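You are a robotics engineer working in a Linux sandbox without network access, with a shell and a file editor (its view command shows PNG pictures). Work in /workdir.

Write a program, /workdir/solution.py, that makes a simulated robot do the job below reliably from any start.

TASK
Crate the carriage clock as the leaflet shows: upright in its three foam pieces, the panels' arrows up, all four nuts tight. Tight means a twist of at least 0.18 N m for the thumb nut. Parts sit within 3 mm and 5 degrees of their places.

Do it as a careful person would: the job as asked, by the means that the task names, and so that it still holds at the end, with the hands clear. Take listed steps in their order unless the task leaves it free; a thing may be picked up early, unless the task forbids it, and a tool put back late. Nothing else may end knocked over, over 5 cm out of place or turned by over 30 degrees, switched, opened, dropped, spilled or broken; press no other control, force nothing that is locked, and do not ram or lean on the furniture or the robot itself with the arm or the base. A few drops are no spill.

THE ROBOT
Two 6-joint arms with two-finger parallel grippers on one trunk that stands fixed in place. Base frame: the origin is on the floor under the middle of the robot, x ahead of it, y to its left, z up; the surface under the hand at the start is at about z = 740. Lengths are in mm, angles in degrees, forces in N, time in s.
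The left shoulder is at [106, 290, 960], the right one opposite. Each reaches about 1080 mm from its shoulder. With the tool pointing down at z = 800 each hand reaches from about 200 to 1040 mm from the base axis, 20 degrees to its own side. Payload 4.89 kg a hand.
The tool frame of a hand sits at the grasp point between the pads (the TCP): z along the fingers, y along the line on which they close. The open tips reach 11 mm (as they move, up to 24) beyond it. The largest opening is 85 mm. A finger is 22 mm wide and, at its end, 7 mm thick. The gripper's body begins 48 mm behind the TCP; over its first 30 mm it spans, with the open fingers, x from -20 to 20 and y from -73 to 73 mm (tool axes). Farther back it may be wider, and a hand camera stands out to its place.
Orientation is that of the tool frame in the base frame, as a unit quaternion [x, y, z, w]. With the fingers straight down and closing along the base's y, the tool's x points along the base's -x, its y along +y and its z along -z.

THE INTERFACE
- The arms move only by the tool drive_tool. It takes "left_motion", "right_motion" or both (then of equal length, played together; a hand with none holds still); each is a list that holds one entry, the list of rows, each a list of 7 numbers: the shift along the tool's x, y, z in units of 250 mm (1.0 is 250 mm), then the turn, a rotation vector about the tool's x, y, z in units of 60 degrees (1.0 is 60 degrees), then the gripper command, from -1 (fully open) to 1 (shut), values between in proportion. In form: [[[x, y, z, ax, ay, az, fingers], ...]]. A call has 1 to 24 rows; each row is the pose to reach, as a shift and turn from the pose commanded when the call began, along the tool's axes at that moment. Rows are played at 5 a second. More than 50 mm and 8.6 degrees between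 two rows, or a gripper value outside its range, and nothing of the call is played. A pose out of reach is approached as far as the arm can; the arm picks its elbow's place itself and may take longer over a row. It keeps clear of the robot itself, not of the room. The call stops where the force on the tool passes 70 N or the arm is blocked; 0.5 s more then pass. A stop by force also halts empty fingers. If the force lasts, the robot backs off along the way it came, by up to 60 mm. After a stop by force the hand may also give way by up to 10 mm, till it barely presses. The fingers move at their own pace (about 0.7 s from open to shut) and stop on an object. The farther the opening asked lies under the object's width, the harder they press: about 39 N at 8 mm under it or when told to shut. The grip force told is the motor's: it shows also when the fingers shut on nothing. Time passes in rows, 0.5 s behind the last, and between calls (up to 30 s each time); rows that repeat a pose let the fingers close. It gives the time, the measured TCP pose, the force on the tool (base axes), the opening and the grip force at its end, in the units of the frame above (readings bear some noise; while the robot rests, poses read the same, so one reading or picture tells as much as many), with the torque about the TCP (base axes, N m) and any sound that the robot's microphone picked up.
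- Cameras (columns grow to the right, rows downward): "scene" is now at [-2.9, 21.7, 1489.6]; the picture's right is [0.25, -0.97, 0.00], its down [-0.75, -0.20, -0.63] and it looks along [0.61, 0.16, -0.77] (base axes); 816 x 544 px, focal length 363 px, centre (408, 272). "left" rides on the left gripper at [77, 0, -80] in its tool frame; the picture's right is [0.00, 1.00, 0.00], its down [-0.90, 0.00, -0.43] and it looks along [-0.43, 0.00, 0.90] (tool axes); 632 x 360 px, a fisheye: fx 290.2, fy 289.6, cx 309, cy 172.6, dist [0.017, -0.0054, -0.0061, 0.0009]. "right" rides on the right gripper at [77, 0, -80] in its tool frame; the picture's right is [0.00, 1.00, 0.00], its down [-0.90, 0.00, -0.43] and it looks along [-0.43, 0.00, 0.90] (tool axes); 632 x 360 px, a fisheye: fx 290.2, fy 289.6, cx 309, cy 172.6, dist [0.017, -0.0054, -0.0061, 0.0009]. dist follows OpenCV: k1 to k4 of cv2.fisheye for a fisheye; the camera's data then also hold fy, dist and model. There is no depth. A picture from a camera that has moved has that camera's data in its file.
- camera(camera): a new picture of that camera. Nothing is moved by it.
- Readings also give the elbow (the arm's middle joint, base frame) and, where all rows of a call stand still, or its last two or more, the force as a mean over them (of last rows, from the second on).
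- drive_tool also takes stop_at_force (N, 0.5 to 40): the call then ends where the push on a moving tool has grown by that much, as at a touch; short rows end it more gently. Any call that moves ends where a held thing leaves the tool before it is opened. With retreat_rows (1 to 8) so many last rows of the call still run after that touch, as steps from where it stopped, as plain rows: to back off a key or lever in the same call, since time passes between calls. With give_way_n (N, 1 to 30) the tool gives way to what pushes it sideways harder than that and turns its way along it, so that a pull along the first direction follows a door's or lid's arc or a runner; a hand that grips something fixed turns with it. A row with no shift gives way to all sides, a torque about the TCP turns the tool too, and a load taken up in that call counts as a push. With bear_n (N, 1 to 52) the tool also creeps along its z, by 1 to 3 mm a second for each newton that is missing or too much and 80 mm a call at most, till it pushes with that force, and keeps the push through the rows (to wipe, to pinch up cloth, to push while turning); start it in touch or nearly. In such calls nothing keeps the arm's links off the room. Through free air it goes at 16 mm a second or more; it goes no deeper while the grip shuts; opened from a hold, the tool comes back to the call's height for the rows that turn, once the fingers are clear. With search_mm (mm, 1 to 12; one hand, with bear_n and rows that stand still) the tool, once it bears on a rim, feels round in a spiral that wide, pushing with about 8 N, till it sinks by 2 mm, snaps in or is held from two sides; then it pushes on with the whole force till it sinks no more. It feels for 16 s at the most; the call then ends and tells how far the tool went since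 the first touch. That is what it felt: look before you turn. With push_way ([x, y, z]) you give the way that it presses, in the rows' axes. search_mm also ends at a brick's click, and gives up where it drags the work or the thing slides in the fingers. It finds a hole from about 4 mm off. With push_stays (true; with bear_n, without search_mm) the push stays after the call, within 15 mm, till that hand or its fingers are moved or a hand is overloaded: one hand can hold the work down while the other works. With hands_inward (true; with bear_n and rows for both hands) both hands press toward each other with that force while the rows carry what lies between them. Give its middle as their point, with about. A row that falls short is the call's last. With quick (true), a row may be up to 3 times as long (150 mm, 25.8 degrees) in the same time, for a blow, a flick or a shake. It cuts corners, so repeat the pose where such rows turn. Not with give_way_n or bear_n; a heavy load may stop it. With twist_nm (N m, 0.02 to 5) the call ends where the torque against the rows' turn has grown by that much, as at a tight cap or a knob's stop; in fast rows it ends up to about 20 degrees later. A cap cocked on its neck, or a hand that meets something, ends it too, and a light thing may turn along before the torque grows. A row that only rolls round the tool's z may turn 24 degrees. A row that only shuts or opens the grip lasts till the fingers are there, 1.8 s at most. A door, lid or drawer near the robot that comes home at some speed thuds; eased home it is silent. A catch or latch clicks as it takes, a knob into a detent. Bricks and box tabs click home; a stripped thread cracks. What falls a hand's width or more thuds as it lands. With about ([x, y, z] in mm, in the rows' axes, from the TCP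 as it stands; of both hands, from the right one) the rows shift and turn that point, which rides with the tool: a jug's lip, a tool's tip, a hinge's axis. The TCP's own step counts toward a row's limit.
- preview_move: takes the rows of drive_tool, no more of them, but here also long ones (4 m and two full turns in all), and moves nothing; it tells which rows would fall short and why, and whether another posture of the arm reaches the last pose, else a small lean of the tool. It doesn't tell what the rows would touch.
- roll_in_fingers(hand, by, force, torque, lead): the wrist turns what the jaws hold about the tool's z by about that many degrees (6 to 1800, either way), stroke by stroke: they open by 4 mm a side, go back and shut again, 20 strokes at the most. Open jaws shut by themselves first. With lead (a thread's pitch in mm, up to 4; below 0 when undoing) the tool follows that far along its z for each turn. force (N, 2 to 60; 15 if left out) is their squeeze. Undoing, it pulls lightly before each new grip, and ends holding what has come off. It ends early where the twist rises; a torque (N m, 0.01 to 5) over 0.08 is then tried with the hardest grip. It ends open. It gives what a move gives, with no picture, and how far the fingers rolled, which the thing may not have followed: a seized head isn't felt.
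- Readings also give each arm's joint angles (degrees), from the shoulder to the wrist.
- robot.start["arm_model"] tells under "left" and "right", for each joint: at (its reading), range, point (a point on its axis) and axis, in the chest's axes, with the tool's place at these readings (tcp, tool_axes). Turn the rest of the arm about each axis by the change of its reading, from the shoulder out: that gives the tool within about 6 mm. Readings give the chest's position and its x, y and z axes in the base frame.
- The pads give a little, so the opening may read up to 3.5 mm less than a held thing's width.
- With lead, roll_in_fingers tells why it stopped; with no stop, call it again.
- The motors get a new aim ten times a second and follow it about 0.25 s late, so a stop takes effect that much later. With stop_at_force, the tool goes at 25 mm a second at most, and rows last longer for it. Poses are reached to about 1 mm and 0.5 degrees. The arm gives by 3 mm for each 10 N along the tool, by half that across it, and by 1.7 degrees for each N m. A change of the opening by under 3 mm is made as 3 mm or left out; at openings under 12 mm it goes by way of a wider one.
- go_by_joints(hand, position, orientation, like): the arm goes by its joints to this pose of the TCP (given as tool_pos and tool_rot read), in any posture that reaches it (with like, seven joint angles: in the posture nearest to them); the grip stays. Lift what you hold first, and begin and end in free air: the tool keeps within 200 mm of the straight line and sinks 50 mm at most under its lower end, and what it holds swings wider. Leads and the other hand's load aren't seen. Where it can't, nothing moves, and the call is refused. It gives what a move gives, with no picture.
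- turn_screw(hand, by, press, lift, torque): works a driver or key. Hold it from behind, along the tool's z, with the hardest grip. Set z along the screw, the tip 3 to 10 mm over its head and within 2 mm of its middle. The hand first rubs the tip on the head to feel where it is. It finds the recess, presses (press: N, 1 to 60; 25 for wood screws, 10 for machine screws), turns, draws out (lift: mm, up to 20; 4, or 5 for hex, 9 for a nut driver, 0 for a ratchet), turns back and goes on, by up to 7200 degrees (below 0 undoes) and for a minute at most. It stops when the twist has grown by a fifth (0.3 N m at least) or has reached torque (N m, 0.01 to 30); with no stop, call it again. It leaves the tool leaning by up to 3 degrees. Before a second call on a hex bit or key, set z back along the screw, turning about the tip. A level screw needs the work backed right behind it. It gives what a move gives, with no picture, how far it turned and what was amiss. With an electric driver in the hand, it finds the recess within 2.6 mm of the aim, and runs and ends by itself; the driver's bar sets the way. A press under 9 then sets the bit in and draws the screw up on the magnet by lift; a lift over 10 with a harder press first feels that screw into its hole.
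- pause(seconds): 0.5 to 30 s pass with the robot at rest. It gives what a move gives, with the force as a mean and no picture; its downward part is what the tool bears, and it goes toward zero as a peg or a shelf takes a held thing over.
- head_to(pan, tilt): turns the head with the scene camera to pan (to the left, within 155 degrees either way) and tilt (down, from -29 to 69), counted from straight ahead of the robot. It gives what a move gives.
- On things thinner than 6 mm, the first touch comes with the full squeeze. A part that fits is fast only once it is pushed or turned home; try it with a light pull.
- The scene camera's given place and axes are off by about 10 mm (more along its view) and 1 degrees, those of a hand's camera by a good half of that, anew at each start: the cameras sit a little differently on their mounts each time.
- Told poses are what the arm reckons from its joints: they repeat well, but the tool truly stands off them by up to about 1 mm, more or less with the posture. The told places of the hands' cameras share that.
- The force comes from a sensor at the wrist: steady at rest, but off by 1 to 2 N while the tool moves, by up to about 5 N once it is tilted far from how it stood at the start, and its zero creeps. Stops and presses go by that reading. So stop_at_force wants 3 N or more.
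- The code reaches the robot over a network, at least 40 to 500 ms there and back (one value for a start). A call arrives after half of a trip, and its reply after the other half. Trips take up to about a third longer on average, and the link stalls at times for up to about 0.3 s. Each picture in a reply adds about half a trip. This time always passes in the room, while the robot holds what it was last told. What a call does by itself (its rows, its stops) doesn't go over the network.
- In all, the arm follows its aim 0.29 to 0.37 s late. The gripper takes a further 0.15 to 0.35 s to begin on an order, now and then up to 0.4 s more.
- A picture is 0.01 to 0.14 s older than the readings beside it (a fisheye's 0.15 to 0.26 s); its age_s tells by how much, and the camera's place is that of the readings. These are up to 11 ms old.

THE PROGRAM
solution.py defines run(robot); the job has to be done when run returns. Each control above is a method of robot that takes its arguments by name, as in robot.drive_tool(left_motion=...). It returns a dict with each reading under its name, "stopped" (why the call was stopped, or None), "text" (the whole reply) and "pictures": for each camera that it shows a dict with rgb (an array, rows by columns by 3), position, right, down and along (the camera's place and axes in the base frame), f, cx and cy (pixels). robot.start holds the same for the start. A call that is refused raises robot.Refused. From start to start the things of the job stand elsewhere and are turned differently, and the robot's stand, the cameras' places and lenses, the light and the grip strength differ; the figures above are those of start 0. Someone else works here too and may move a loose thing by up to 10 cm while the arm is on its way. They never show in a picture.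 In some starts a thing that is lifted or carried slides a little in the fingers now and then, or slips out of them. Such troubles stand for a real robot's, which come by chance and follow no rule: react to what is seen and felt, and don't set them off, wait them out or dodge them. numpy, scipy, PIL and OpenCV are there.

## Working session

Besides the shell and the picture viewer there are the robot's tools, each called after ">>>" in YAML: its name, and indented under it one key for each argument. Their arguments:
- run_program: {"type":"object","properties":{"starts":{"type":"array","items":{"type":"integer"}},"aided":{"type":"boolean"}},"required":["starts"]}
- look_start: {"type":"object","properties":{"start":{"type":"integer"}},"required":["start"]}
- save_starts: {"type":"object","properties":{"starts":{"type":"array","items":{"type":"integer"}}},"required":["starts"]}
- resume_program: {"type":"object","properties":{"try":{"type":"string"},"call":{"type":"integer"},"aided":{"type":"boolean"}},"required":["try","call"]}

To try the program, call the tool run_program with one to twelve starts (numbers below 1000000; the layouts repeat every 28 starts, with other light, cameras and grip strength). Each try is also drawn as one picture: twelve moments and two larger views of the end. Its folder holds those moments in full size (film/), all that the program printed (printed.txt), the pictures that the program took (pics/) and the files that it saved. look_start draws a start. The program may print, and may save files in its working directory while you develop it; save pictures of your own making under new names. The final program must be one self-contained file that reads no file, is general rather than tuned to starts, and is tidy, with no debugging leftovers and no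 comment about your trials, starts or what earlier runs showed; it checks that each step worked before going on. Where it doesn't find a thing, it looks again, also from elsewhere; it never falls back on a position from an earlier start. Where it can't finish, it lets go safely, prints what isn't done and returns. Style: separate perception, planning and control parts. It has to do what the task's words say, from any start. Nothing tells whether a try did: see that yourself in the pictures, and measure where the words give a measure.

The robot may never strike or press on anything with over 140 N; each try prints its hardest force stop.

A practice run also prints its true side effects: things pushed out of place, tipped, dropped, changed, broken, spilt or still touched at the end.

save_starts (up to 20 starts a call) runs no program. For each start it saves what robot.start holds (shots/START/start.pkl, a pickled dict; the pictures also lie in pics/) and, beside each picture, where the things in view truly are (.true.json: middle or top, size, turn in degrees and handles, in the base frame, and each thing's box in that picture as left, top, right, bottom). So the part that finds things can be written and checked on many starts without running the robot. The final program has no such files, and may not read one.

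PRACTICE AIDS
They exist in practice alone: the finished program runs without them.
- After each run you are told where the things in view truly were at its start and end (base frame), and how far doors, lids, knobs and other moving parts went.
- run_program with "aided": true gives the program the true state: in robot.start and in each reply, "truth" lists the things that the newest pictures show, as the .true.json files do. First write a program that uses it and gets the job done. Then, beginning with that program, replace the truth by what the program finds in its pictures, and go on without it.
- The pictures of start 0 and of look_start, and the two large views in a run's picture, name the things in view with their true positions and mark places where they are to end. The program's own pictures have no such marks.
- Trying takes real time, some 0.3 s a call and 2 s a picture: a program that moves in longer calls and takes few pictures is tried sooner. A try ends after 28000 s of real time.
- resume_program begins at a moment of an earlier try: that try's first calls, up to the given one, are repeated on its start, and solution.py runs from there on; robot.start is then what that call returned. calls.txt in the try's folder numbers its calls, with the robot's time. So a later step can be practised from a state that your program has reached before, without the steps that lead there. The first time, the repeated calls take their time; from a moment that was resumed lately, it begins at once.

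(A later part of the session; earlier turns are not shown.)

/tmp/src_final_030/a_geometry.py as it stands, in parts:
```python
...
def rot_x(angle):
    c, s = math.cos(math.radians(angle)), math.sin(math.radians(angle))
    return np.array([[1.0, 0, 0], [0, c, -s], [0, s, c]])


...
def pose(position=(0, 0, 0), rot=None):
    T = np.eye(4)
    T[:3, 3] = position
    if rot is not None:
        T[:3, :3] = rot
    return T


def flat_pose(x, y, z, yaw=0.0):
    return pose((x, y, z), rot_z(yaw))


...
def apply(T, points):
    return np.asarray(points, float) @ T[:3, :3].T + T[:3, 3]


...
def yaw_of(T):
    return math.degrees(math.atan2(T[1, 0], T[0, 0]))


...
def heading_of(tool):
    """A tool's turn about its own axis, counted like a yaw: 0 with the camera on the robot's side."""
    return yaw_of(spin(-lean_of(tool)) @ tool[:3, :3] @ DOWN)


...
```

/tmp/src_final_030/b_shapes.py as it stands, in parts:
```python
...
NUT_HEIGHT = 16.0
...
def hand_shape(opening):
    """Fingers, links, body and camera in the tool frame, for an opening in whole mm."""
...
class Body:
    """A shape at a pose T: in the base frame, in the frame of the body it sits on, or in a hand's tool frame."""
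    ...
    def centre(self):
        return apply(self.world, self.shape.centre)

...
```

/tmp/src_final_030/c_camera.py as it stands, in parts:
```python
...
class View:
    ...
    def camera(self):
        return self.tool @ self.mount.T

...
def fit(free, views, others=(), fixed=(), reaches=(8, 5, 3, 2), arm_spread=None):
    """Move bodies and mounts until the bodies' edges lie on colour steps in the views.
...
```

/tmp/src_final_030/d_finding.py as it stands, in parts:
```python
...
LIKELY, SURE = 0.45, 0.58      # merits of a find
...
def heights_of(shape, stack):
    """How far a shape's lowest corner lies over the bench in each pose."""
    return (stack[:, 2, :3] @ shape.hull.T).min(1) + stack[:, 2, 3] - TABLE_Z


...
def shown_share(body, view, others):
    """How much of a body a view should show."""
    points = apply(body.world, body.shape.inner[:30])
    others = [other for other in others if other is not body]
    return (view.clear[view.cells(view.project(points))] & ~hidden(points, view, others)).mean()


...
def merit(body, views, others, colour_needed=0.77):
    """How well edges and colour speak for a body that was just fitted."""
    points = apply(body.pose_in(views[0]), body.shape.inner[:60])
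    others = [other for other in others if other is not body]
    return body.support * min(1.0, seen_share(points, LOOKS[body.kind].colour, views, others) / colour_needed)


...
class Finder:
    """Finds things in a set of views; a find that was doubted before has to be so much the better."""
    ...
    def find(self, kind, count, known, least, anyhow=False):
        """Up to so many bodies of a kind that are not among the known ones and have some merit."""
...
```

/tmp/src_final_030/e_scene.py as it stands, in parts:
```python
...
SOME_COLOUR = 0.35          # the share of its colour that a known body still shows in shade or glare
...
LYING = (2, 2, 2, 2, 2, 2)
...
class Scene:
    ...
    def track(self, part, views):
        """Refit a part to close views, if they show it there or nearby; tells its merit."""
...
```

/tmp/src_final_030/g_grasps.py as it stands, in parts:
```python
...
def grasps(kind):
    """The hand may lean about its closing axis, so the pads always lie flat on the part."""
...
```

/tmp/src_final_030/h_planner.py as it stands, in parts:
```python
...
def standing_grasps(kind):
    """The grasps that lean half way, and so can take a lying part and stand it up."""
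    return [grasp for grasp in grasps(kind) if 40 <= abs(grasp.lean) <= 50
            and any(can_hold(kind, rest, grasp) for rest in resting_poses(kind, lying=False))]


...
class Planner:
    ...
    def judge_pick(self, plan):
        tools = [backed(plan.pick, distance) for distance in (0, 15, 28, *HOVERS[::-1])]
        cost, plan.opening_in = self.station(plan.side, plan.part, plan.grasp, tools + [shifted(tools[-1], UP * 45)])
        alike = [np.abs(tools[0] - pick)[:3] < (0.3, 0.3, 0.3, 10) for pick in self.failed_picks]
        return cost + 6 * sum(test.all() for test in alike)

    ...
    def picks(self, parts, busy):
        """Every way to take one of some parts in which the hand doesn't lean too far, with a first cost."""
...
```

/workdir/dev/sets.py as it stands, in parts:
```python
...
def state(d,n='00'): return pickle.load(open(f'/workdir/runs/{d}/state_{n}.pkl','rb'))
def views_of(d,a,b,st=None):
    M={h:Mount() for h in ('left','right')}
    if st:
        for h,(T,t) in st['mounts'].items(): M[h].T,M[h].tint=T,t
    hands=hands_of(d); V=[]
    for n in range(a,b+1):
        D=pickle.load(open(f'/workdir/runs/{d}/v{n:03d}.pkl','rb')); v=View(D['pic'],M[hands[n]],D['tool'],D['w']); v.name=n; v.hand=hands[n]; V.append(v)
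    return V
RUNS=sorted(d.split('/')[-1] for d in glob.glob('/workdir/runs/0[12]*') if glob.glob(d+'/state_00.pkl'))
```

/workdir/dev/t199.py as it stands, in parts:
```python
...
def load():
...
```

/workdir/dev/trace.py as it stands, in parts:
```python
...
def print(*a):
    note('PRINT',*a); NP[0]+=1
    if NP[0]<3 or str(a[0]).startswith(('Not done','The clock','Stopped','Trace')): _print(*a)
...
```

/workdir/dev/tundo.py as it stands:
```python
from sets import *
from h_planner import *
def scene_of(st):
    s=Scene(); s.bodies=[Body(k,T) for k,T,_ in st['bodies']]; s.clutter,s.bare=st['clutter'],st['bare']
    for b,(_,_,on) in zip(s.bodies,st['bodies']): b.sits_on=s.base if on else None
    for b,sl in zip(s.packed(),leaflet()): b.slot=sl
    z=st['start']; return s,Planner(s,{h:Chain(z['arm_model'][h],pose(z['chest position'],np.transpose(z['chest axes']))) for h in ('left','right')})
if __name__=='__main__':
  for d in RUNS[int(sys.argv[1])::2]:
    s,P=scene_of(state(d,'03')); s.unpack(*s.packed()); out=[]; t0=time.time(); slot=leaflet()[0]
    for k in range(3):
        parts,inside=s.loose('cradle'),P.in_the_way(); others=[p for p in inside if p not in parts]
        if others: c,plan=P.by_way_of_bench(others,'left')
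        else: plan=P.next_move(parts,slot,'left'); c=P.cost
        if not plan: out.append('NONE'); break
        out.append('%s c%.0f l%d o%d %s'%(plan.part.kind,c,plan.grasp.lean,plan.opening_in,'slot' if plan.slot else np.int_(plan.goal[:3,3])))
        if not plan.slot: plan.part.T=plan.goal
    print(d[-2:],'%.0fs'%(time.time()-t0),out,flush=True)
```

View /tmp/a.png

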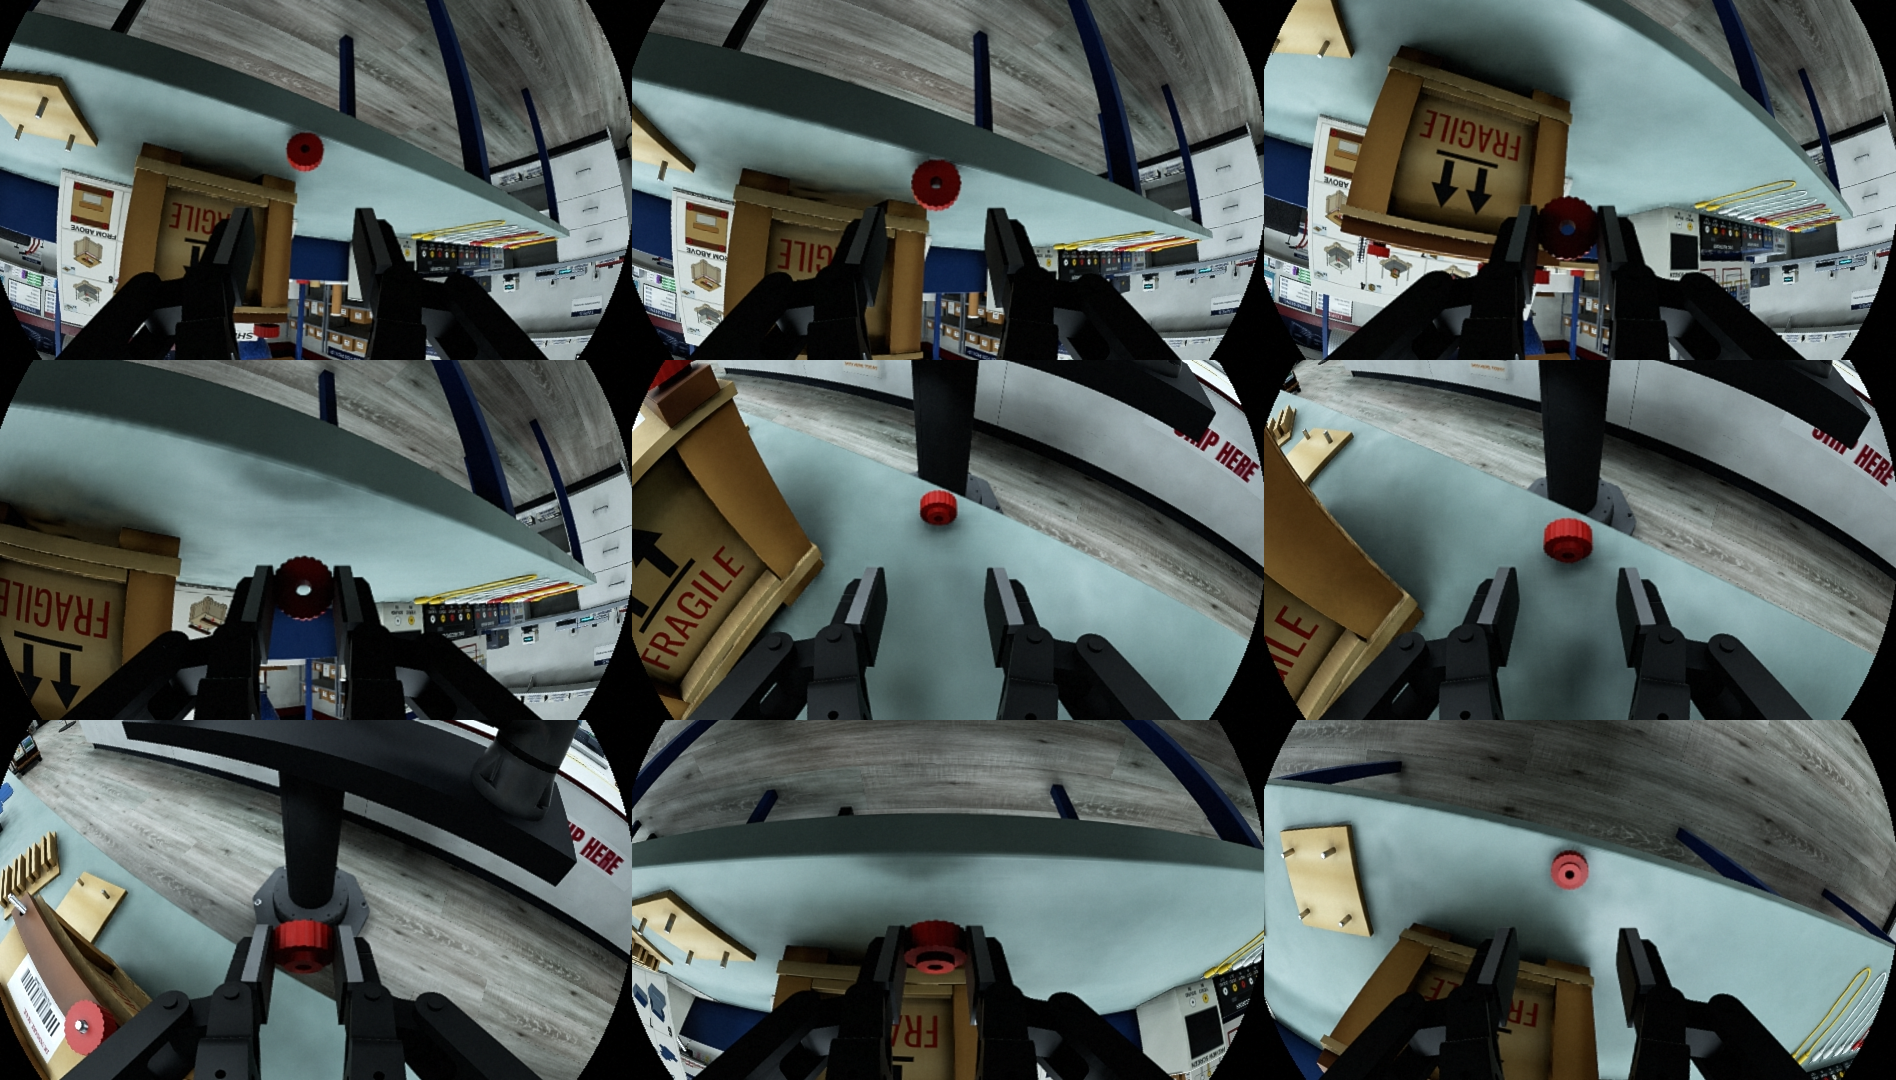

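```bash
cd /workdir && cat > /tmp/t2.py <<'EOF'
from t199 import *
V,s,P,nuts=load()
n=min(nuts,key=lambda n:n.centre[0]); s.bodies.append(n)
print('lowest',heights_of(n.shape,n.T[None]), Counter((g.lean,round(g.cost,1),g.plain) for g in grasps('nut')))
for c,p in sorted(P.picks([n],'left'),key=lambda t:t[0]):
    if p.side!='left': continue
    t=p.pick
    print('c%.1f lean %d level %.2f head %.0f z%s'%(c,p.grasp.lean,t[2,1],heading_of(t),t[:3,2]),'tcp %.1f'%t[2,3],'low',[round(apply(t,hand_shape(o).hull)[:,2].min(),1) for o in (44,35)],'judge %.1f'%P.judge_pick(p), 'stand' if p.grasp in standing_grasps('nut') else '')
EOF
dev/py /tmp/t2.py
```

```text
lowest [-1.27] Counter({(-45, 2.3, False): 48, (-45, 4.7, False): 48, (45, 2.3, False): 48, (45, 4.7, False): 48, (-45, 1.7, True): 24, (-45, 4.0, True): 24, (-30, 0.7, True): 24, (-30, 1.4, False): 24, (-30, 4.0, True): 24, (-30, 4.7, False): 24, (-15, 0.2, True): 24, (-15, 4.0, True): 24, (0, 0.0, True): 24, (0, 4.0, True): 24, (15, 0.2, True): 24, (15, 4.0, True): 24, (30, 0.7, True): 24, (30, 1.4, False): 24, (30, 4.0, True): 24, (30, 4.7, False): 24, (45, 1.7, True): 24, (45, 4.0, True): 24, (-45, 1.7, False): 24, (-45, 4.0, False): 24, (45, 1.7, False): 24, (45, 4.0, False): 24})
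c5.2 lean -45 level -0.13 head 29 z[-0.54 -0.44 -0.72] tcp 762.3 low [np.float64(735.2), np.float64(734.9)] judge inf 
c5.3 lean -45 level 0.13 head 35 z[-0.64 -0.29 -0.72] tcp 762.3 low [np.float64(735.1), np.float64(734.9)] judge inf 
c5.4 lean 45 level 0.13 head 29 z[ 0.56  0.46 -0.69] tcp 761.6 low [np.float64(734.7), np.float64(734.5)] judge inf stand
c5.4 lean 45 level -0.13 head 35 z[ 0.66  0.3  -0.69] tcp 761.6 low [np.float64(734.8), np.float64(734.6)] judge inf stand
c5.6 lean -45 level -0.38 head 22 z[-0.45 -0.6  -0.67] tcp 761.7 low [np.float64(728.7), np.float64(729.6)] judge inf 
c5.8 lean -45 level -0.13 head 29 z[-0.54 -0.44 -0.72] tcp 766.3 low [np.float64(739.2), np.float64(738.9)] judge inf 
c5.9 lean 45 level 0.38 head 23 z[ 0.47  0.61 -0.64] tcp 760.9 low [np.float64(728.2), np.float64(729.2)] judge inf stand
c6.0 lean 45 level -0.38 head 41 z[ 0.75  0.15 -0.64] tcp 760.9 low [np.float64(728.3), np.float64(729.2)] judge inf stand
c6.0 lean -45 level 0.13 head 35 z[-0.64 -0.29 -0.72] tcp 766.3 low [np.float64(739.1), np.float64(738.8)] judge inf 
c6.0 lean -45 level 0.38 head 42 z[-0.73 -0.14 -0.67] tcp 761.7 low [np.float64(728.6), np.float64(729.5)] judge inf 
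c6.0 lean 45 level 0.13 head 29 z[ 0.56  0.46 -0.69] tcp 765.6 low [np.float64(738.7), np.float64(738.5)] judge inf stand
c6.0 lean 45 level -0.13 head 35 z[ 0.66  0.3  -0.69] tcp 765.6 low [np.float64(738.8), np.float64(738.6)] judge inf stand
c6.3 lean -45 level -0.38 head 22 z[-0.45 -0.6  -0.67] tcp 765.4 low [np.float64(732.4), np.float64(733.3)] judge inf 
c6.6 lean 45 level 0.38 head 23 z[ 0.47  0.61 -0.64] tcp 764.6 low [np.float64(731.9), np.float64(732.9)] judge inf stand
c6.6 lean 45 level -0.38 head 41 z[ 0.75  0.15 -0.64] tcp 764.6 low [np.float64(732.0), np.float64(732.9)] judge inf stand
c6.7 lean -45 level -0.61 head 16 z[-0.36 -0.73 -0.58] tcp 760.4 low [np.float64(723.8), np.float64(725.8)] judge inf 
c6.7 lean -45 level 0.38 head 42 z[-0.73 -0.14 -0.67] tcp 765.4 low [np.float64(732.3), np.float64(733.2)] judge inf 
c7.0 lean 30 level 0.13 head 28 z[ 0.71  0.52 -0.48] tcp 758.7 low [np.float64(711.7), np.float64(711.7)] judge inf 
c7.0 lean 30 level -0.13 head 36 z[ 0.78  0.41 -0.48] tcp 758.7 low [np.float64(711.8), np.float64(711.8)] judge inf 
c7.1 lean 45 level 0.61 head 16 z[ 0.38  0.75 -0.54] tcp 759.6 low [np.float64(723.3), np.float64(725.4)] judge inf stand
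c7.1 lean 45 level -0.61 head 48 z[ 0.84  0.02 -0.55] tcp 759.7 low [np.float64(723.4), np.float64(725.5)] judge inf stand
c7.3 lean -45 level 0.61 head 48 z[-0.82 -0.   -0.58] tcp 760.4 low [np.float64(723.7), np.float64(725.8)] judge inf 
c7.3 lean -45 level -0.61 head 16 z[-0.36 -0.73 -0.58] tcp 763.6 low [np.float64(726.9), np.float64(729.0)] judge inf 
c7.5 lean -45 level -0.13 head 29 z[-0.54 -0.44 -0.72] tcp 762.4 low [np.float64(735.3), np.float64(735.0)] judge inf 
c7.7 lean -45 level 0.13 head 35 z[-0.64 -0.29 -0.72] tcp 762.4 low [np.float64(735.2), np.float64(734.9)] judge inf 
c7.7 lean 30 level 0.13 head 28 z[ 0.71  0.52 -0.48] tcp 762.7 low [np.float64(715.7), np.float64(715.7)] judge inf 
c7.7 lean 30 level -0.13 head 36 z[ 0.78  0.41 -0.48] tcp 762.7 low [np.float64(715.7), np.float64(715.7)] judge inf 
c7.7 lean 45 level 0.13 head 29 z[ 0.56  0.46 -0.69] tcp 761.5 low [np.float64(734.7), np.float64(734.4)] judge inf stand
c7.7 lean 45 level -0.13 head 35 z[ 0.66  0.3  -0.69] tcp 761.5 low [np.float64(734.7), np.float64(734.5)] judge inf stand
c7.7 lean 45 level -0.13 head -145 z[-0.64 -0.29 -0.72] tcp 762.3 low [np.float64(735.1), np.float64(734.9)] judge inf 
c7.8 lean 45 level 0.61 head 16 z[ 0.38  0.75 -0.54] tcp 762.8 low [np.float64(726.5), np.float64(728.6)] judge inf stand
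c7.8 lean 45 level -0.61 head 48 z[ 0.84  0.02 -0.55] tcp 762.8 low [np.float64(726.5), np.float64(728.6)] judge inf stand
c7.8 lean -45 level 0.13 head -145 z[ 0.66  0.3  -0.69] tcp 761.6 low [np.float64(734.8), np.float64(734.6)] judge inf stand
c7.9 lean 45 level 0.13 head -151 z[-0.54 -0.44 -0.72] tcp 762.3 low [np.float64(735.2), np.float64(734.9)] judge inf 
c8.0 lean -45 level 0.61 head 48 z[-0.82 -0.   -0.58] tcp 763.5 low [np.float64(726.9), np.float64(728.9)] judge inf 
c8.0 lean -45 level -0.38 head 22 z[-0.45 -0.6  -0.67] tcp 761.7 low [np.float64(728.8), np.float64(729.7)] judge inf 
c8.1 lean -45 level -0.13 head -151 z[ 0.56  0.46 -0.69] tcp 761.6 low [np.float64(734.7), np.float64(734.5)] judge inf stand
c8.1 lean -45 level 0.38 head -139 z[ 0.75  0.15 -0.64] tcp 760.9 low [np.float64(728.3), np.float64(729.2)] judge inf stand
c8.2 lean 45 level -0.38 head -138 z[-0.73 -0.14 -0.67] tcp 761.7 low [np.float64(728.6), np.float64(729.5)] judge inf 
c8.2 lean -45 level -0.13 head 29 z[-0.54 -0.44 -0.72] tcp 766.4 low [np.float64(739.3), np.float64(739.0)] judge inf 
c8.3 lean 45 level 0.38 head 23 z[ 0.47  0.61 -0.64] tcp 760.9 low [np.float64(728.1), np.float64(729.1)] judge inf stand
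c8.3 lean 45 level -0.38 head 41 z[ 0.75  0.15 -0.64] tcp 760.9 low [np.float64(728.2), np.float64(729.2)] judge inf stand
c8.3 lean -45 level 0.13 head 35 z[-0.64 -0.29 -0.72] tcp 766.4 low [np.float64(739.2), np.float64(738.9)] judge inf 
c8.4 lean -45 level 0.38 head 42 z[-0.73 -0.14 -0.67] tcp 761.7 low [np.float64(728.7), np.float64(729.6)] judge inf 
c8.4 lean 45 level 0.13 head 29 z[ 0.56  0.46 -0.69] tcp 765.5 low [np.float64(738.6), np.float64(738.4)] judge inf stand
c8.4 lean 45 level -0.13 head 35 z[ 0.66  0.3  -0.69] tcp 765.5 low [np.float64(738.7), np.float64(738.5)] judge inf stand
c8.4 lean 45 level -0.13 head -145 z[-0.64 -0.29 -0.72] tcp 766.3 low [np.float64(739.1), np.float64(738.8)] judge inf 
c8.5 lean -45 level 0.13 head -145 z[ 0.66  0.3  -0.69] tcp 765.6 low [np.float64(738.8), np.float64(738.6)] judge inf stand
c8.6 lean 45 level 0.13 head -151 z[-0.54 -0.44 -0.72] tcp 766.3 low [np.float64(739.2), np.float64(738.9)] judge inf 
c8.6 lean 45 level 0.38 head -158 z[-0.45 -0.6  -0.67] tcp 761.7 low [np.float64(728.7), np.float64(729.6)] judge inf 
c8.7 lean -45 level -0.38 head 22 z[-0.45 -0.6  -0.67] tcp 765.4 low [np.float64(732.4), np.float64(733.4)] judge inf 
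c8.7 lean -45 level -0.13 head -151 z[ 0.56  0.46 -0.69] tcp 765.6 low [np.float64(738.7), np.float64(738.5)] judge inf stand
c8.8 lean -45 level 0.38 head -139 z[ 0.75  0.15 -0.64] tcp 764.6 low [np.float64(732.0), np.float64(732.9)] judge inf stand
c8.8 lean 45 level -0.38 head -138 z[-0.73 -0.14 -0.67] tcp 765.4 low [np.float64(732.3), np.float64(733.2)] judge inf 
c8.9 lean -45 level -0.38 head -157 z[ 0.47  0.61 -0.64] tcp 760.9 low [np.float64(728.2), np.float64(729.2)] judge inf stand
c9.0 lean 45 level 0.38 head 23 z[ 0.47  0.61 -0.64] tcp 764.5 low [np.float64(731.8), np.float64(732.8)] judge inf stand
c9.0 lean 45 level -0.38 head 41 z[ 0.75  0.15 -0.64] tcp 764.6 low [np.float64(731.9), np.float64(732.9)] judge inf stand
c9.0 lean -45 level 0.61 head -132 z[ 0.84  0.02 -0.55] tcp 759.7 low [np.float64(723.4), np.float64(725.5)] judge inf stand
c9.0 lean -45 level -0.61 head 16 z[-0.36 -0.73 -0.58] tcp 760.5 low [np.float64(723.8), np.float64(725.9)] judge inf 
c9.0 lean -45 level 0.38 head 42 z[-0.73 -0.14 -0.67] tcp 765.4 low [np.float64(732.4), np.float64(733.3)] judge inf 
c9.2 lean 45 level -0.61 head -132 z[-0.82 -0.   -0.58] tcp 760.4 low [np.float64(723.7), np.float64(725.8)] judge inf 
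c9.3 lean 45 level 0.38 head -158 z[-0.45 -0.6  -0.67] tcp 765.4 low [np.float64(732.4), np.float64(733.3)] judge inf 
c9.4 lean -30 level 0.13 head -144 z[ 0.78  0.41 -0.48] tcp 758.7 low [np.float64(734.8), np.float64(734.9)] judge inf 
c9.4 lean 45 level 0.61 head 16 z[ 0.38  0.75 -0.54] tcp 759.6 low [np.float64(723.2), np.float64(725.3)] judge inf stand
c9.5 lean 45 level -0.61 head 48 z[ 0.84  0.02 -0.55] tcp 759.6 low [np.float64(723.3), np.float64(725.4)] judge inf stand
c9.6 lean -45 level -0.38 head -157 z[ 0.47  0.61 -0.64] tcp 764.6 low [np.float64(731.9), np.float64(732.9)] judge inf stand
c9.7 lean -45 level 0.61 head 48 z[-0.82 -0.   -0.58] tcp 760.4 low [np.float64(723.8), np.float64(725.8)] judge inf 
c9.7 lean -45 level -0.61 head 16 z[-0.36 -0.73 -0.58] tcp 763.6 low [np.float64(727.0), np.float64(729.1)] judge inf 
c9.7 lean -45 level 0.61 head -132 z[ 0.84  0.02 -0.55] tcp 762.8 low [np.float64(726.5), np.float64(728.6)] judge inf stand
c9.8 lean -30 level -0.13 head -152 z[ 0.71  0.52 -0.48] tcp 758.7 low [np.float64(734.8), np.float64(734.8)] judge inf 
c9.8 lean 45 level -0.61 head -132 z[-0.82 -0.   -0.58] tcp 763.5 low [np.float64(726.9), np.float64(728.9)] judge inf 
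c10.0 lean 45 level 0.61 head -164 z[-0.36 -0.73 -0.58] tcp 760.4 low [np.float64(723.8), np.float64(725.8)] judge inf 
c10.1 lean -30 level 0.13 head -144 z[ 0.78  0.41 -0.48] tcp 762.7 low [np.float64(738.8), np.float64(738.8)] judge inf 
c10.1 lean 45 level -0.13 head -145 z[-0.64 -0.29 -0.72] tcp 762.4 low [np.float64(735.2), np.float64(734.9)] judge inf 
c10.1 lean 45 level 0.61 head 16 z[ 0.38  0.75 -0.54] tcp 762.7 low [np.float64(726.4), np.float64(728.5)] judge inf stand
c10.2 lean 45 level -0.61 head 48 z[ 0.84  0.02 -0.55] tcp 762.8 low [np.float64(726.5), np.float64(728.6)] judge inf stand
c10.2 lean -45 level 0.13 head -145 z[ 0.66  0.3  -0.69] tcp 761.5 low [np.float64(734.7), np.float64(734.5)] judge inf stand
c10.2 lean 45 level 0.13 head -151 z[-0.54 -0.44 -0.72] tcp 762.4 low [np.float64(735.3), np.float64(735.0)] judge inf 
c10.3 lean 30 level 0.13 head 28 z[ 0.71  0.52 -0.48] tcp 758.6 low [np.float64(711.7), np.float64(711.7)] judge inf 
c10.3 lean 30 level -0.13 head 36 z[ 0.78  0.41 -0.48] tcp 758.6 low [np.float64(711.7), np.float64(711.7)] judge inf 
c10.3 lean -45 level 0.61 head 48 z[-0.82 -0.   -0.58] tcp 763.6 low [np.float64(727.0), np.float64(729.0)] judge inf 
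c10.4 lean -45 level -0.61 head -164 z[ 0.38  0.75 -0.54] tcp 759.6 low [np.float64(723.3), np.float64(725.4)] judge inf stand
c10.4 lean -45 level -0.13 head -151 z[ 0.56  0.46 -0.69] tcp 761.5 low [np.float64(734.7), np.float64(734.4)] judge inf stand
c10.4 lean -30 level -0.13 head -152 z[ 0.71  0.52 -0.48] tcp 762.7 low [np.float64(738.7), np.float64(738.7)] judge inf 
c10.5 lean -45 level 0.38 head -139 z[ 0.75  0.15 -0.64] tcp 760.9 low [np.float64(728.2), np.float64(729.2)] judge inf stand
c10.5 lean 45 level -0.38 head -138 z[-0.73 -0.14 -0.67] tcp 761.7 low [np.float64(728.7), np.float64(729.6)] judge inf 
c10.6 lean 45 level 0.61 head -164 z[-0.36 -0.73 -0.58] tcp 763.6 low [np.float64(726.9), np.float64(729.0)] judge inf 
c10.8 lean 45 level -0.13 head -145 z[-0.64 -0.29 -0.72] tcp 766.4 low [np.float64(739.2), np.float64(738.9)] judge inf 
c10.8 lean -45 level 0.13 head -145 z[ 0.66  0.3  -0.69] tcp 765.5 low [np.float64(738.7), np.float64(738.5)] judge inf stand
c10.9 lean 45 level 0.13 head -151 z[-0.54 -0.44 -0.72] tcp 766.4 low [np.float64(739.3), np.float64(739.0)] judge inf 
c10.9 lean 30 level 0.13 head 28 z[ 0.71  0.52 -0.48] tcp 762.6 low [np.float64(715.6), np.float64(715.6)] judge inf 
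c11.0 lean 30 level -0.13 head 36 z[ 0.78  0.41 -0.48] tcp 762.6 low [np.float64(715.7), np.float64(715.7)] judge inf 
c11.0 lean 45 level 0.38 head -158 z[-0.45 -0.6  -0.67] tcp 761.7 low [np.float64(728.8), np.float64(729.7)] judge inf 
c11.0 lean -45 level -0.61 head -164 z[ 0.38  0.75 -0.54] tcp 762.8 low [np.float64(726.5), np.float64(728.6)] judge inf stand
c11.1 lean -45 level -0.13 head -151 z[ 0.56  0.46 -0.69] tcp 765.5 low [np.float64(738.6), np.float64(738.4)] judge inf stand
c11.1 lean -45 level 0.38 head -139 z[ 0.75  0.15 -0.64] tcp 764.6 low [np.float64(731.9), np.float64(732.9)] judge inf stand
c11.2 lean 45 level -0.38 head -138 z[-0.73 -0.14 -0.67] tcp 765.4 low [np.float64(732.4), np.float64(733.3)] judge inf 
c11.3 lean -45 level -0.38 head -157 z[ 0.47  0.61 -0.64] tcp 760.9 low [np.float64(728.1), np.float64(729.1)] judge inf stand
c11.4 lean -45 level 0.61 head -132 z[ 0.84  0.02 -0.55] tcp 759.6 low [np.float64(723.3), np.float64(725.4)] judge inf stand
c11.5 lean 45 level -0.61 head -132 z[-0.82 -0.   -0.58] tcp 760.4 low [np.float64(723.8), np.float64(725.8)] judge inf 
c11.7 lean 45 level 0.38 head -158 z[-0.45 -0.6  -0.67] tcp 765.4 low [np.float64(732.4), np.float64(733.4)] judge inf 
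c11.9 lean -45 level -0.38 head -157 z[ 0.47  0.61 -0.64] tcp 764.5 low [np.float64(731.8), np.float64(732.8)] judge inf stand
c12.0 lean -45 level 0.61 head -132 z[ 0.84  0.02 -0.55] tcp 762.8 low [np.float64(726.5), np.float64(728.6)] judge inf stand
c12.2 lean 45 level -0.61 head -132 z[-0.82 -0.   -0.58] tcp 763.6 low [np.float64(727.0), np.float64(729.0)] judge inf 
c12.3 lean 45 level 0.61 head -164 z[-0.36 -0.73 -0.58] tcp 760.5 low [np.float64(723.8), np.float64(725.9)] judge inf 
c12.7 lean -30 level 0.13 head -144 z[ 0.78  0.41 -0.48] tcp 758.6 low [np.float64(734.8), np.float64(734.8)] judge inf 
c12.7 lean -45 level -0.61 head -164 z[ 0.38  0.75 -0.54] tcp 759.6 low [np.float64(723.2), np.float64(725.3)] judge inf stand
c13.0 lean 45 level 0.61 head -164 z[-0.36 -0.73 -0.58] tcp 763.6 low [np.float64(727.0), np.float64(729.1)] judge inf 
c13.0 lean -30 level -0.13 head -152 z[ 0.71  0.52 -0.48] tcp 758.6 low [np.float64(734.7), np.float64(734.7)] judge inf 
c13.4 lean -30 level 0.13 head -144 z[ 0.78  0.41 -0.48] tcp 762.6 low [np.float64(738.7), np.float64(738.7)] judge inf 
c13.4 lean -45 level -0.61 head -164 z[ 0.38  0.75 -0.54] tcp 762.7 low [np.float64(726.4), np.float64(728.5)] judge inf stand
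c13.7 lean -30 level -0.13 head -152 z[ 0.71  0.52 -0.48] tcp 762.6 low [np.float64(738.6), np.float64(738.7)] judge inf 
```

```bash
cd /workdir && cat dev/sets.py | head -30; cat > /tmp/t3.py <<'EOF'
from t199 import *
V,s,P,nuts=load()
n0=min(nuts,key=lambda n:n.centre[0])
def flipped(T,about): return T@pose((0,0,2*about),rot_x(180))
def both(T,views,others,spread=LYING):
    out=[]
    for G in (T,flipped(T,10.5),flipped(T,8)):
        b=Body('nut',G); fit({b:spread},views,others,reaches=(6,4,3,2)); out.append('%.2f/%.2f h%.1f'%(b.support,merit(b,views,others,SOME_COLOUR),heights_of(b.shape,b.T[None])[0]))
    return out
for ks in ((629,631,633,635,637,639),(682,684,686,688,690,692),(697,),(697,699)):
    print(ks,both(n0.T,[V[k] for k in ks],s.bodies))
for ks in ((629,631,633,635,637,639),(682,684,686,688,690,692)):
    f=Finder([V[k] for k in ks]); f.find('nut',1,s.bodies,LIKELY)
    print([(round(w,2),b.T[:3,2].round(1).tolist(),round(heights_of(b.shape,b.T[None])[0],1)) for w,b in f.tried])
T=flat_pose(499.2,187,740)
for ks in ((729,),(729,731)):
    b=Body('nut',T); print(ks,s.track(b,[V[k] for k in ks])); print(both(b.T,[V[k] for k in ks],s.bodies,(2,2,.5,.05,.05,2)))
T=flat_pose(592,77,894)
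for ks in ((753,755,757,759,761,763),(765,),(765,767)):
    print(ks,both(T,[V[k] for k in ks],s.bodies,(2,2,2,.05,.05,2)))
EOF
dev/py /tmp/t3.py
```

```text
"""survey sets from traced runs"""
from show import *
import d_finding, e_scene
from e_scene import *
e_scene.note=lambda *a:None
def hands_of(d): return {int(l.split()[1]):{'l':'left','r':'right'}[l.split()[2]] for l in open(f'/workdir/runs/{d}/log.txt') if l.startswith('  view')}
def state(d,n='00'): return pickle.load(open(f'/workdir/runs/{d}/state_{n}.pkl','rb'))
def views_of(d,a,b,st=None):
    M={h:Mount() for h in ('left','right')}
    if st:
        for h,(T,t) in st['mounts'].items(): M[h].T,M[h].tint=T,t
    hands=hands_of(d); V=[]
    for n in range(a,b+1):
        D=pickle.load(open(f'/workdir/runs/{d}/v{n:03d}.pkl','rb')); v=View(D['pic'],M[hands[n]],D['tool'],D['w']); v.name=n; v.hand=hands[n]; V.append(v)
    return V
RUNS=sorted(d.split('/')[-1] for d in glob.glob('/workdir/runs/0[12]*') if glob.glob(d+'/state_00.pkl'))
(629, 631, 633, 635, 637, 639) ['0.65/0.65 h-1.5', '0.53/0.53 h-1.6', '0.53/0.53 h-1.6']
(682, 684, 686, 688, 690, 692) ['0.69/0.69 h-1.7', '0.69/0.69 h-1.9', '0.70/0.70 h-1.7']
(697,) ['0.86/0.86 h-1.6', '0.53/0.53 h-1.6', '0.55/0.55 h-2.4']
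(697, 699) ['0.82/0.82 h-0.9', '0.52/0.52 h-1.0', '0.53/0.53 h-1.2']
[(0.52, [0.8, 0.5, 0.0], np.float64(-1.6)), (0.53, [0.8, 0.5, 0.0], np.float64(-1.7)), (np.float64(0.37), [0.2, -0.3, 0.9], np.float64(2.1)), (np.float64(0.33), [-0.4, -0.1, 0.9], np.float64(-6.2)), (np.float64(0.39), [0.1, 0.2, 1.0], np.float64(-1.6)), (np.float64(0.38), [0.1, 0.2, 1.0], np.float64(-1.0)), (0.52, [0.8, 0.5, 0.0], np.float64(-1.6)), (np.float64(0.41), [0.2, 0.2, 1.0], np.float64(-0.9)), (np.float64(0.29), [-0.7, 0.7, 0.1], np.float64(-2.1)), (np.float64(0.22), [0.5, -0.8, 0.3], np.float64(11.7)), (0.39, [0.6, 0.3, 0.7], np.float64(-1.7)), (np.float64(0.37), [0.2, -0.3, 0.9], np.float64(2.0))]
[(0.68, [0.9, 0.5, 0.0], np.float64(-1.7)), (np.float64(0.47), [0.9, 0.5, 0.0], np.float64(-1.7)), (0.7, [-0.8, -0.5, 0.1], np.float64(-2.2))]
  track nut [0.45, 0.61, 0.62] [ 2.04  3.51 -0.38  0.05  0.06  1.37]
(729,) 0.6173453002628717
['0.69/0.69 h-0.5', '0.65/0.65 h4.2', '0.78/0.78 h-0.7']
  track nut [0.41, 0.58, 0.58] [ 2.23  3.57 -1.28  0.04 -0.02  5.7 ]
(729, 731) 0.5834591624536645
['0.66/0.66 h-1.7', '0.66/0.66 h2.6', '0.76/0.76 h-1.4']
(753, 755, 757, 759, 761, 763) ['0.24/0.24 h151.5', '0.24/0.24 h156.4', '0.18/0.18 h152.7']
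(765,) ['0.29/0.29 h153.0', '0.19/0.19 h158.9', '0.19/0.19 h153.9']
(765, 767) ['0.16/0.16 h153.9', '0.14/0.14 h159.2', '0.15/0.15 h155.6']
```

```bash
cd /workdir && cat > /tmp/t4.py <<'EOF'
from t199 import *
import builtins; builtins.note=lambda *a:None
V,s,P,nuts=load()
B=Body('base',flat_pose(675,145,740,-90)); last=None
for k,v in V.items():
    if k<48 or k>630: continue
    if shown_share(B,v,[])<0.35 or np.linalg.norm(v.camera[:2,3]-B.T[:2,3])>220: continue
    best=None
    for x in (675,668,660):
        b=Body('base',flat_pose(x,145,740,-90)); fit({b:(3,3,.5,.05,.05,2)},[v],reaches=(6,4,3,2))
        if best is None or b.support>best.support: best=b
    print('%d%s:%.0f,%.0f,%.0f(%.1f)'%(k,v.side,*best.T[:2,3],yaw_of(best.T),best.support),end=' ')
EOF
dev/py /tmp/t4.py
```

```text
48l:676,145,-90(0.8) 62l:677,145,-90(0.5) 65l:677,145,-90(0.4) 72l:677,145,-90(0.6) 89l:677,144,-90(0.6) 91l:677,145,-90(0.5) 99l:677,145,-90(0.6) 103l:677,145,-90(0.7) 118l:677,144,-90(0.4) 120l:677,145,-90(0.4) 128l:677,145,-90(0.4) 131l:676,145,-90(0.6) 133l:677,145,-90(0.4) 135l:677,145,-90(0.6) 137l:677,145,-90(0.4) 140l:677,145,-90(0.6) 142l:677,144,-90(0.5) 151l:676,145,-90(0.5) 153l:676,145,-90(0.6) 156l:676,145,-90(0.5) 166l:674,144,-88(0.3) 178l:676,144,-89(0.4) 180l:676,144,-90(0.4) 191l:677,144,-90(0.4) 216l:677,143,-91(0.4) 218l:677,143,-91(0.5) 222l:679,143,-90(0.4) 225l:677,144,-90(0.4) 227l:677,144,-90(0.4) 237l:677,145,-90(0.4) 242l:678,146,-90(0.4) 244l:677,144,-89(0.4) 248l:677,145,-90(0.3) 270l:677,147,-90(0.5) 272l:677,146,-90(0.5) 282l:675,147,-91(0.3) 296l:677,145,-89(0.4) 298l:676,144,-90(0.4) 311l:677,145,-90(0.5) 323l:674,144,-89(0.4) 325l:675,144,-89(0.4) 338l:675,145,-90(0.4) 342r:675,145,-90(0.4) 352r:675,145,-89(0.4) 355r:676,145,-90(0.4) 367r:676,145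,-89(0.4) 380r:675,145,-90(0.4) 382r:674,145,-91(0.4) 395r:675,146,-90(0.4) 400l:676,144,-90(0.3) 412l:676,145,-90(0.3) 414l:676,145,-90(0.3) 420l:677,146,-90(0.4) 422l:675,145,-90(0.3) 424l:677,145,-90(0.3) 426l:676,145,-90(0.4) 428l:677,145,-90(0.3) 430l:676,144,-90(0.4) 432l:675,144,-89(0.3) 437r:675,144,-90(0.3) 449r:659,143,-89(0.0) 451r:660,142,-92(0.1) 457r:674,145,-90(0.1) 462l:676,145,-89(0.3) 472l:677,145,-90(0.1) 474l:676,145,-90(0.3) 504l:676,145,-90(0.1) 506l:658,143,-90(0.1) 513l:680,146,-90(0.2) 529l:656,146,-90(0.3) 531l:658,145,-89(0.3) 537l:663,146,-90(0.3) 549l:677,144,-89(0.2) 551l:680,147,-92(0.2) 563l:675,146,-90(0.2) 574l:677,146,-90(0.1) 576l:681,145,-89(0.1) 588l:675,146,-90(0.1) 598l:675,146,-90(0.3) 607l:675,146,-90(0.4) 613l:675,145,-90(0.4) 615l:674,146,-90(0.2) 617l:675,146,-89(0.2) 629l:675,147,-90(0.3) 
```

```bash
cd /workdir && grep -A40 "===== 16 nut" runs/028_start181/log.txt | cut -c1-210 | head -48; cat > dev/tflip.py <<'EOF'
"""support of a nut as tracked and turned over, in the approach views of traced runs"""
from tundo import *
out=[]
for d in RUNS[int(sys.argv[1])::2]:
    lines=open(f'/workdir/runs/{d}/log.txt').read().split('\n')
    try: st=state(d,'00')
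    except Exception: continue
    for i,l in enumerate(lines):
        if not l.startswith('== plan nut'): continue
        tilt=int(l.split('tilt ')[1].split()[0]); ns=[]
        for j in range(i+1,min(i+40,len(lines))):
            if lines[j].startswith(('==','  short','SETB')): break
            if lines[j].startswith('  view'): last=int(lines[j].split()[1])
            if lines[j].startswith('  track nut'): ns.append(last)
        if not ns: continue
        try: V=[views_of(d,n,n,st)[0] for n in ns]; Ds=[pickle.load(open(f'/workdir/runs/{d}/v{n:03d}.pkl','rb')) for n in ns]
        except Exception as e: continue
        res=[]
        for k in range(len(ns)):
            B=[Body(a,T) for a,T,h in Ds[k]['bodies'] if not h]; V[k].mount.T=Ds[k]['mount'][0]
            c=apply(V[k].tool,(0,0,(95,42)[k%2]+10)); ns_=[b for b in B if b.kind=='nut']
            if not ns_: continue
            n=min(ns_,key=lambda b:np.linalg.norm(b.centre-c)); B.remove(n)
            fit({},V[:k+1],B,[n],reaches=())
            o=Body('nut',n.T@pose((0,0,NUT_HEIGHT),rot_x(180))); fit({o:LYING},V[:k+1],B,reaches=(6,4,3,2))
            res.append('%.2f %+.2f h%.1f'%(n.support,o.support-n.support,heights_of(o.shape,o.T[None])[0]))
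        print(d[:3],d.split('start')[1],'tilt',tilt,*res,sep=' | ',flush=True)
EOF
(dev/py dev/tflip.py 0 > /tmp/f0.txt & dev/py dev/tflip.py 1 > /tmp/f1.txt; wait); cat /tmp/f0.txt /tmp/f1.txt > /tmp/f.txt; python3 - <<'EOF'
import numpy as np
R=[l.strip().split(' | ') for l in open('/tmp/f.txt')]
for name,sel in (('upright',lambda t:t<10),('other',lambda t:t>=10)):
    for k in (4,5):
        x=np.array([float(r[k].split()[1]) for r in R if sel(int(r[3])) and len(r)>k]); print(name,k,len(x),np.percentile(x,[0,10,50,90,98,100]).round(2))
for r in R:
    if any(float(c.split()[1])>-0.02 for c in r[4:]) or int(r[3])>=10: print(*r,sep=' | ')
EOF
```

```text
===== 16 nut call 552 t 1355.9 real 3828
== plan nut left slot [526 155 747] tilt 0 lean 0 heading 7 open 44 44 cost 3.54
   #553 drive l  12 t 1361.3 [525.7 156.0 947.3] F[0.9 -0.9 -0.5] w 44.4 0.0   e[-0.5 0.1 0.2] c[-0.4 0.2 0.1] a0.1 M [0.12, 0.14, 0.02]
   #554 drive l saf=5 3 t 1365.6 [526.5 156.1 860.5] F[0.7 -0.8 0.4] w 44.4 0.0   e[0.3 0.2 -0.2] c[-0.0 0.4 -0.2] a0.1 M [0.1, 0.1, 0.03]
  view 172 l
  track nut [0.85] [ 0.6   0.33  0.39 -0.   -0.   -0.15]
   #556 drive l saf=4.0 2 t 1368.7 [526.9 156.0 807.9] F[0.3 -1.3 0.4] w 44.4 0.1   e[0.1 0.2 -0.2] c[-0.1 0.7 -0.4] a0.3 M [0.15, 0.05, 0.03]
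  view 173 l
  track nut [0.84] [ 0.    0.34 -0.22 -0.    0.   -0.43]
   #558 drive l saf=4.0 7 t 1371.8 [527.3 155.7 765.9] F[0.8 -0.8 0.4] w 44.4 0.1   e[0.2 -0.3 -0.0] c[-0.0 0.3 -0.4] a0.2 M [0.09, 0.11, 0.03]
  short [-0.2  -0.37  0.01 -0.01  0.11 -0.18]
   #559 drive l  2 t 1373.5 [527.1 155.7 766.1] F[0.8 -0.9 0.8] w 26.0 43.9   e[-0.2 0.0 0.2] c[-0.2 0.3 -0.2] a0.4 M [0.11, 0.12, 0.02]
   #560 drive l saf=4.0 5 t 1379.3 [526.4 155.8 891.5] F[0.9 -1.0 -0.7] w 26.0 43.9   e[-0.7 0.1 0.0] c[0.0 0.5 -0.4] a0.1 M [0.14, 0.12, 0.02]
  view 174 l
  load nut [0.7  0.7  0.66 0.62] [-0.39 -0.01  0.75  0.03  0.21  0.  ]
   #562 drive l  17 t 1383.9 [744.5 79.2 963.6] F[0.5 -1.2 -0.3] w 26.0 43.7   e[-0.3 -0.3 1.7] c[0.0 -0.2 0.1] a0.5 M [0.15, 0.07, 0.02]
  view 175 l
  load nut [0.65 0.62 0.59 0.55] [ 0.02  0.02  0.   -0.    0.   -0.  ]
  crate [np.float64(0.75)] 466 [-0.18 -0.24  0.66 -0.06  0.02 -0.22]
  off 0.74 [ -0.08  -0.01 -12.85]
   #564 drive l saf=5 2 t 1385.8 [744.2 79.4 950.4] F[0.9 -1.0 0.0] w 26.0 43.6   e[-0.2 0.2 -0.3] c[-0.2 0.0 -0.3] a0.2 M [0.11, 0.12, 0.03]
  view 176 l
  load nut [0.65 0.61 0.58 0.54] [-0.01  0.01  0.   -0.    0.   -0.  ]
  crate [np.float64(0.74)] 445 [-0.11  0.06  0.86 -0.07  0.01  0.03]
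  off 0.57 [ 0.3  -0.06  0.55]
   #566 drive l saf=4.0 5 t 1388.1 [744.3 79.0 945.2] F[0.7 -1.1 0.1] w 26.0 43.3   e[-0.2 -0.3 0.1] c[-0.1 -0.6 0.2] a0.3 M [0.13, 0.1, 0.03]
   #567 drive l saf=4.0 8 t 1391.0 [744.6 79.3 936.9] F[1.5 -1.1 0.0] w 26.0 43.9 r8 (left hand): TOUCH   M [0.09, 0.13, 0.03]
  height 14.95
   #568 drive l bear_n=8.0 search_mm=2 2 t 1409.7 [745.1 78.8 925.8] F[5.9 1.0 7.9] w 25.6 43.9  {'the left tool went since the first touch': [-0.1, -0.1, -0.3]}  M [0.3, 0.06, 0.02]
   #569 roll_ l by=1080 lead=1.0 torque=0.3 0 t 1476.7 [744.3 80.1 924.2] F[0.8 -0.8 -0.2] w 38.8 0.1  {'fingers rolled': 1050.0, 'strokes': 7}  M [0.09, 0.1, 0.01]
   #570 drive l  1 t 1477.7 [744.4 80.2 926.4] F[0.8 -0.9 0.0] w 38.8 0.1   e[0.1 0.1 -0.3] c[0.1 0.1 -0.3] a0.0 M [0.09, 0.12, 0.0]
   #571 roll_ l by=1080 lead=1.0 torque=0.3 0 t 1540.4 [745.1 81.3 925.5] F[0.7 -1.3 0.6] w 38.8 0.1  {'fingers rolled': 900.0, 'strokes': 6}  M [0.15, 0.1, 0.0]
   #572 roll_ l by=1080 lead=1.0 torque=0.3 0 t 1575.9 [745.0 81.2 925.1] F[0.9 -1.6 0.3] w 38.8 0.0 the twist at the wrist rose to the torque asked for {'fingers rolled': 202.0, 'strokes': 4}  M [0.2, 0.13, 0.
   #573 drive l  2 t 1577.5 [745.0 81.2 925.1] F[1.1 -1.6 0.3] w 43.6 0.0   e[0.0 0.0 0.0] c[0.0 0.0 0.0] a0.0 M [0.17, 0.15, 0.0]
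   #574 drive l  11 t 1580.4 [744.8 81.4 985.2] F[0.5 -1.4 -0.1] w 43.6 0.1   e[-0.2 0.2 0.1] c[-0.2 0.2 0.1] a0.0 M [0.17, 0.07, 0.01]
  view 177 l
  crate [np.float64(0.73)] 478 [-1.3   0.41  0.13 -0.03  0.01  0.38]
  track nut [0.77] [ 0.46  0.47 -2.   -0.81 -0.05  0.07]
  seated nut 0.72 False [ 0.27 -0.52 -0.   -0.    0.    0.03]
===== 17 nut call 575 t 1580.4 real 4673
== plan nut left slot [528  41 747] tilt 0 lean 0 heading -31 open 44 44 cost 3.07
upright 4 104 [-0.31 -0.29 -0.27 -0.21 -0.18 -0.15]
upright 5 104 [-0.35 -0.33 -0.3  -0.2  -0.18 -0.15]Traceback (most recent call last):
  File "<stdin>", line 5, in <module>
    return _quantile_unchecked(
        a, q, axis, out, overwrite_input, method, keepdims, weights)
    return _ureduce(a,
                    func=_quantile_ureduce_func,
    ...<5 lines>...
                    overwrite_input=overwrite_input,
                    method=method)
    r = func(a, **kwargs)
    result = _quantile(arr,
                       quantiles=q,
    ...<2 lines>...
                       out=out,
                       weights=wgt)
    slices_having_nans = np.isnan(arr[-1, ...])
                                  ~~~^^^^^^^^^
IndexError: index -1 is out of bounds for axis 0 with size 0
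```

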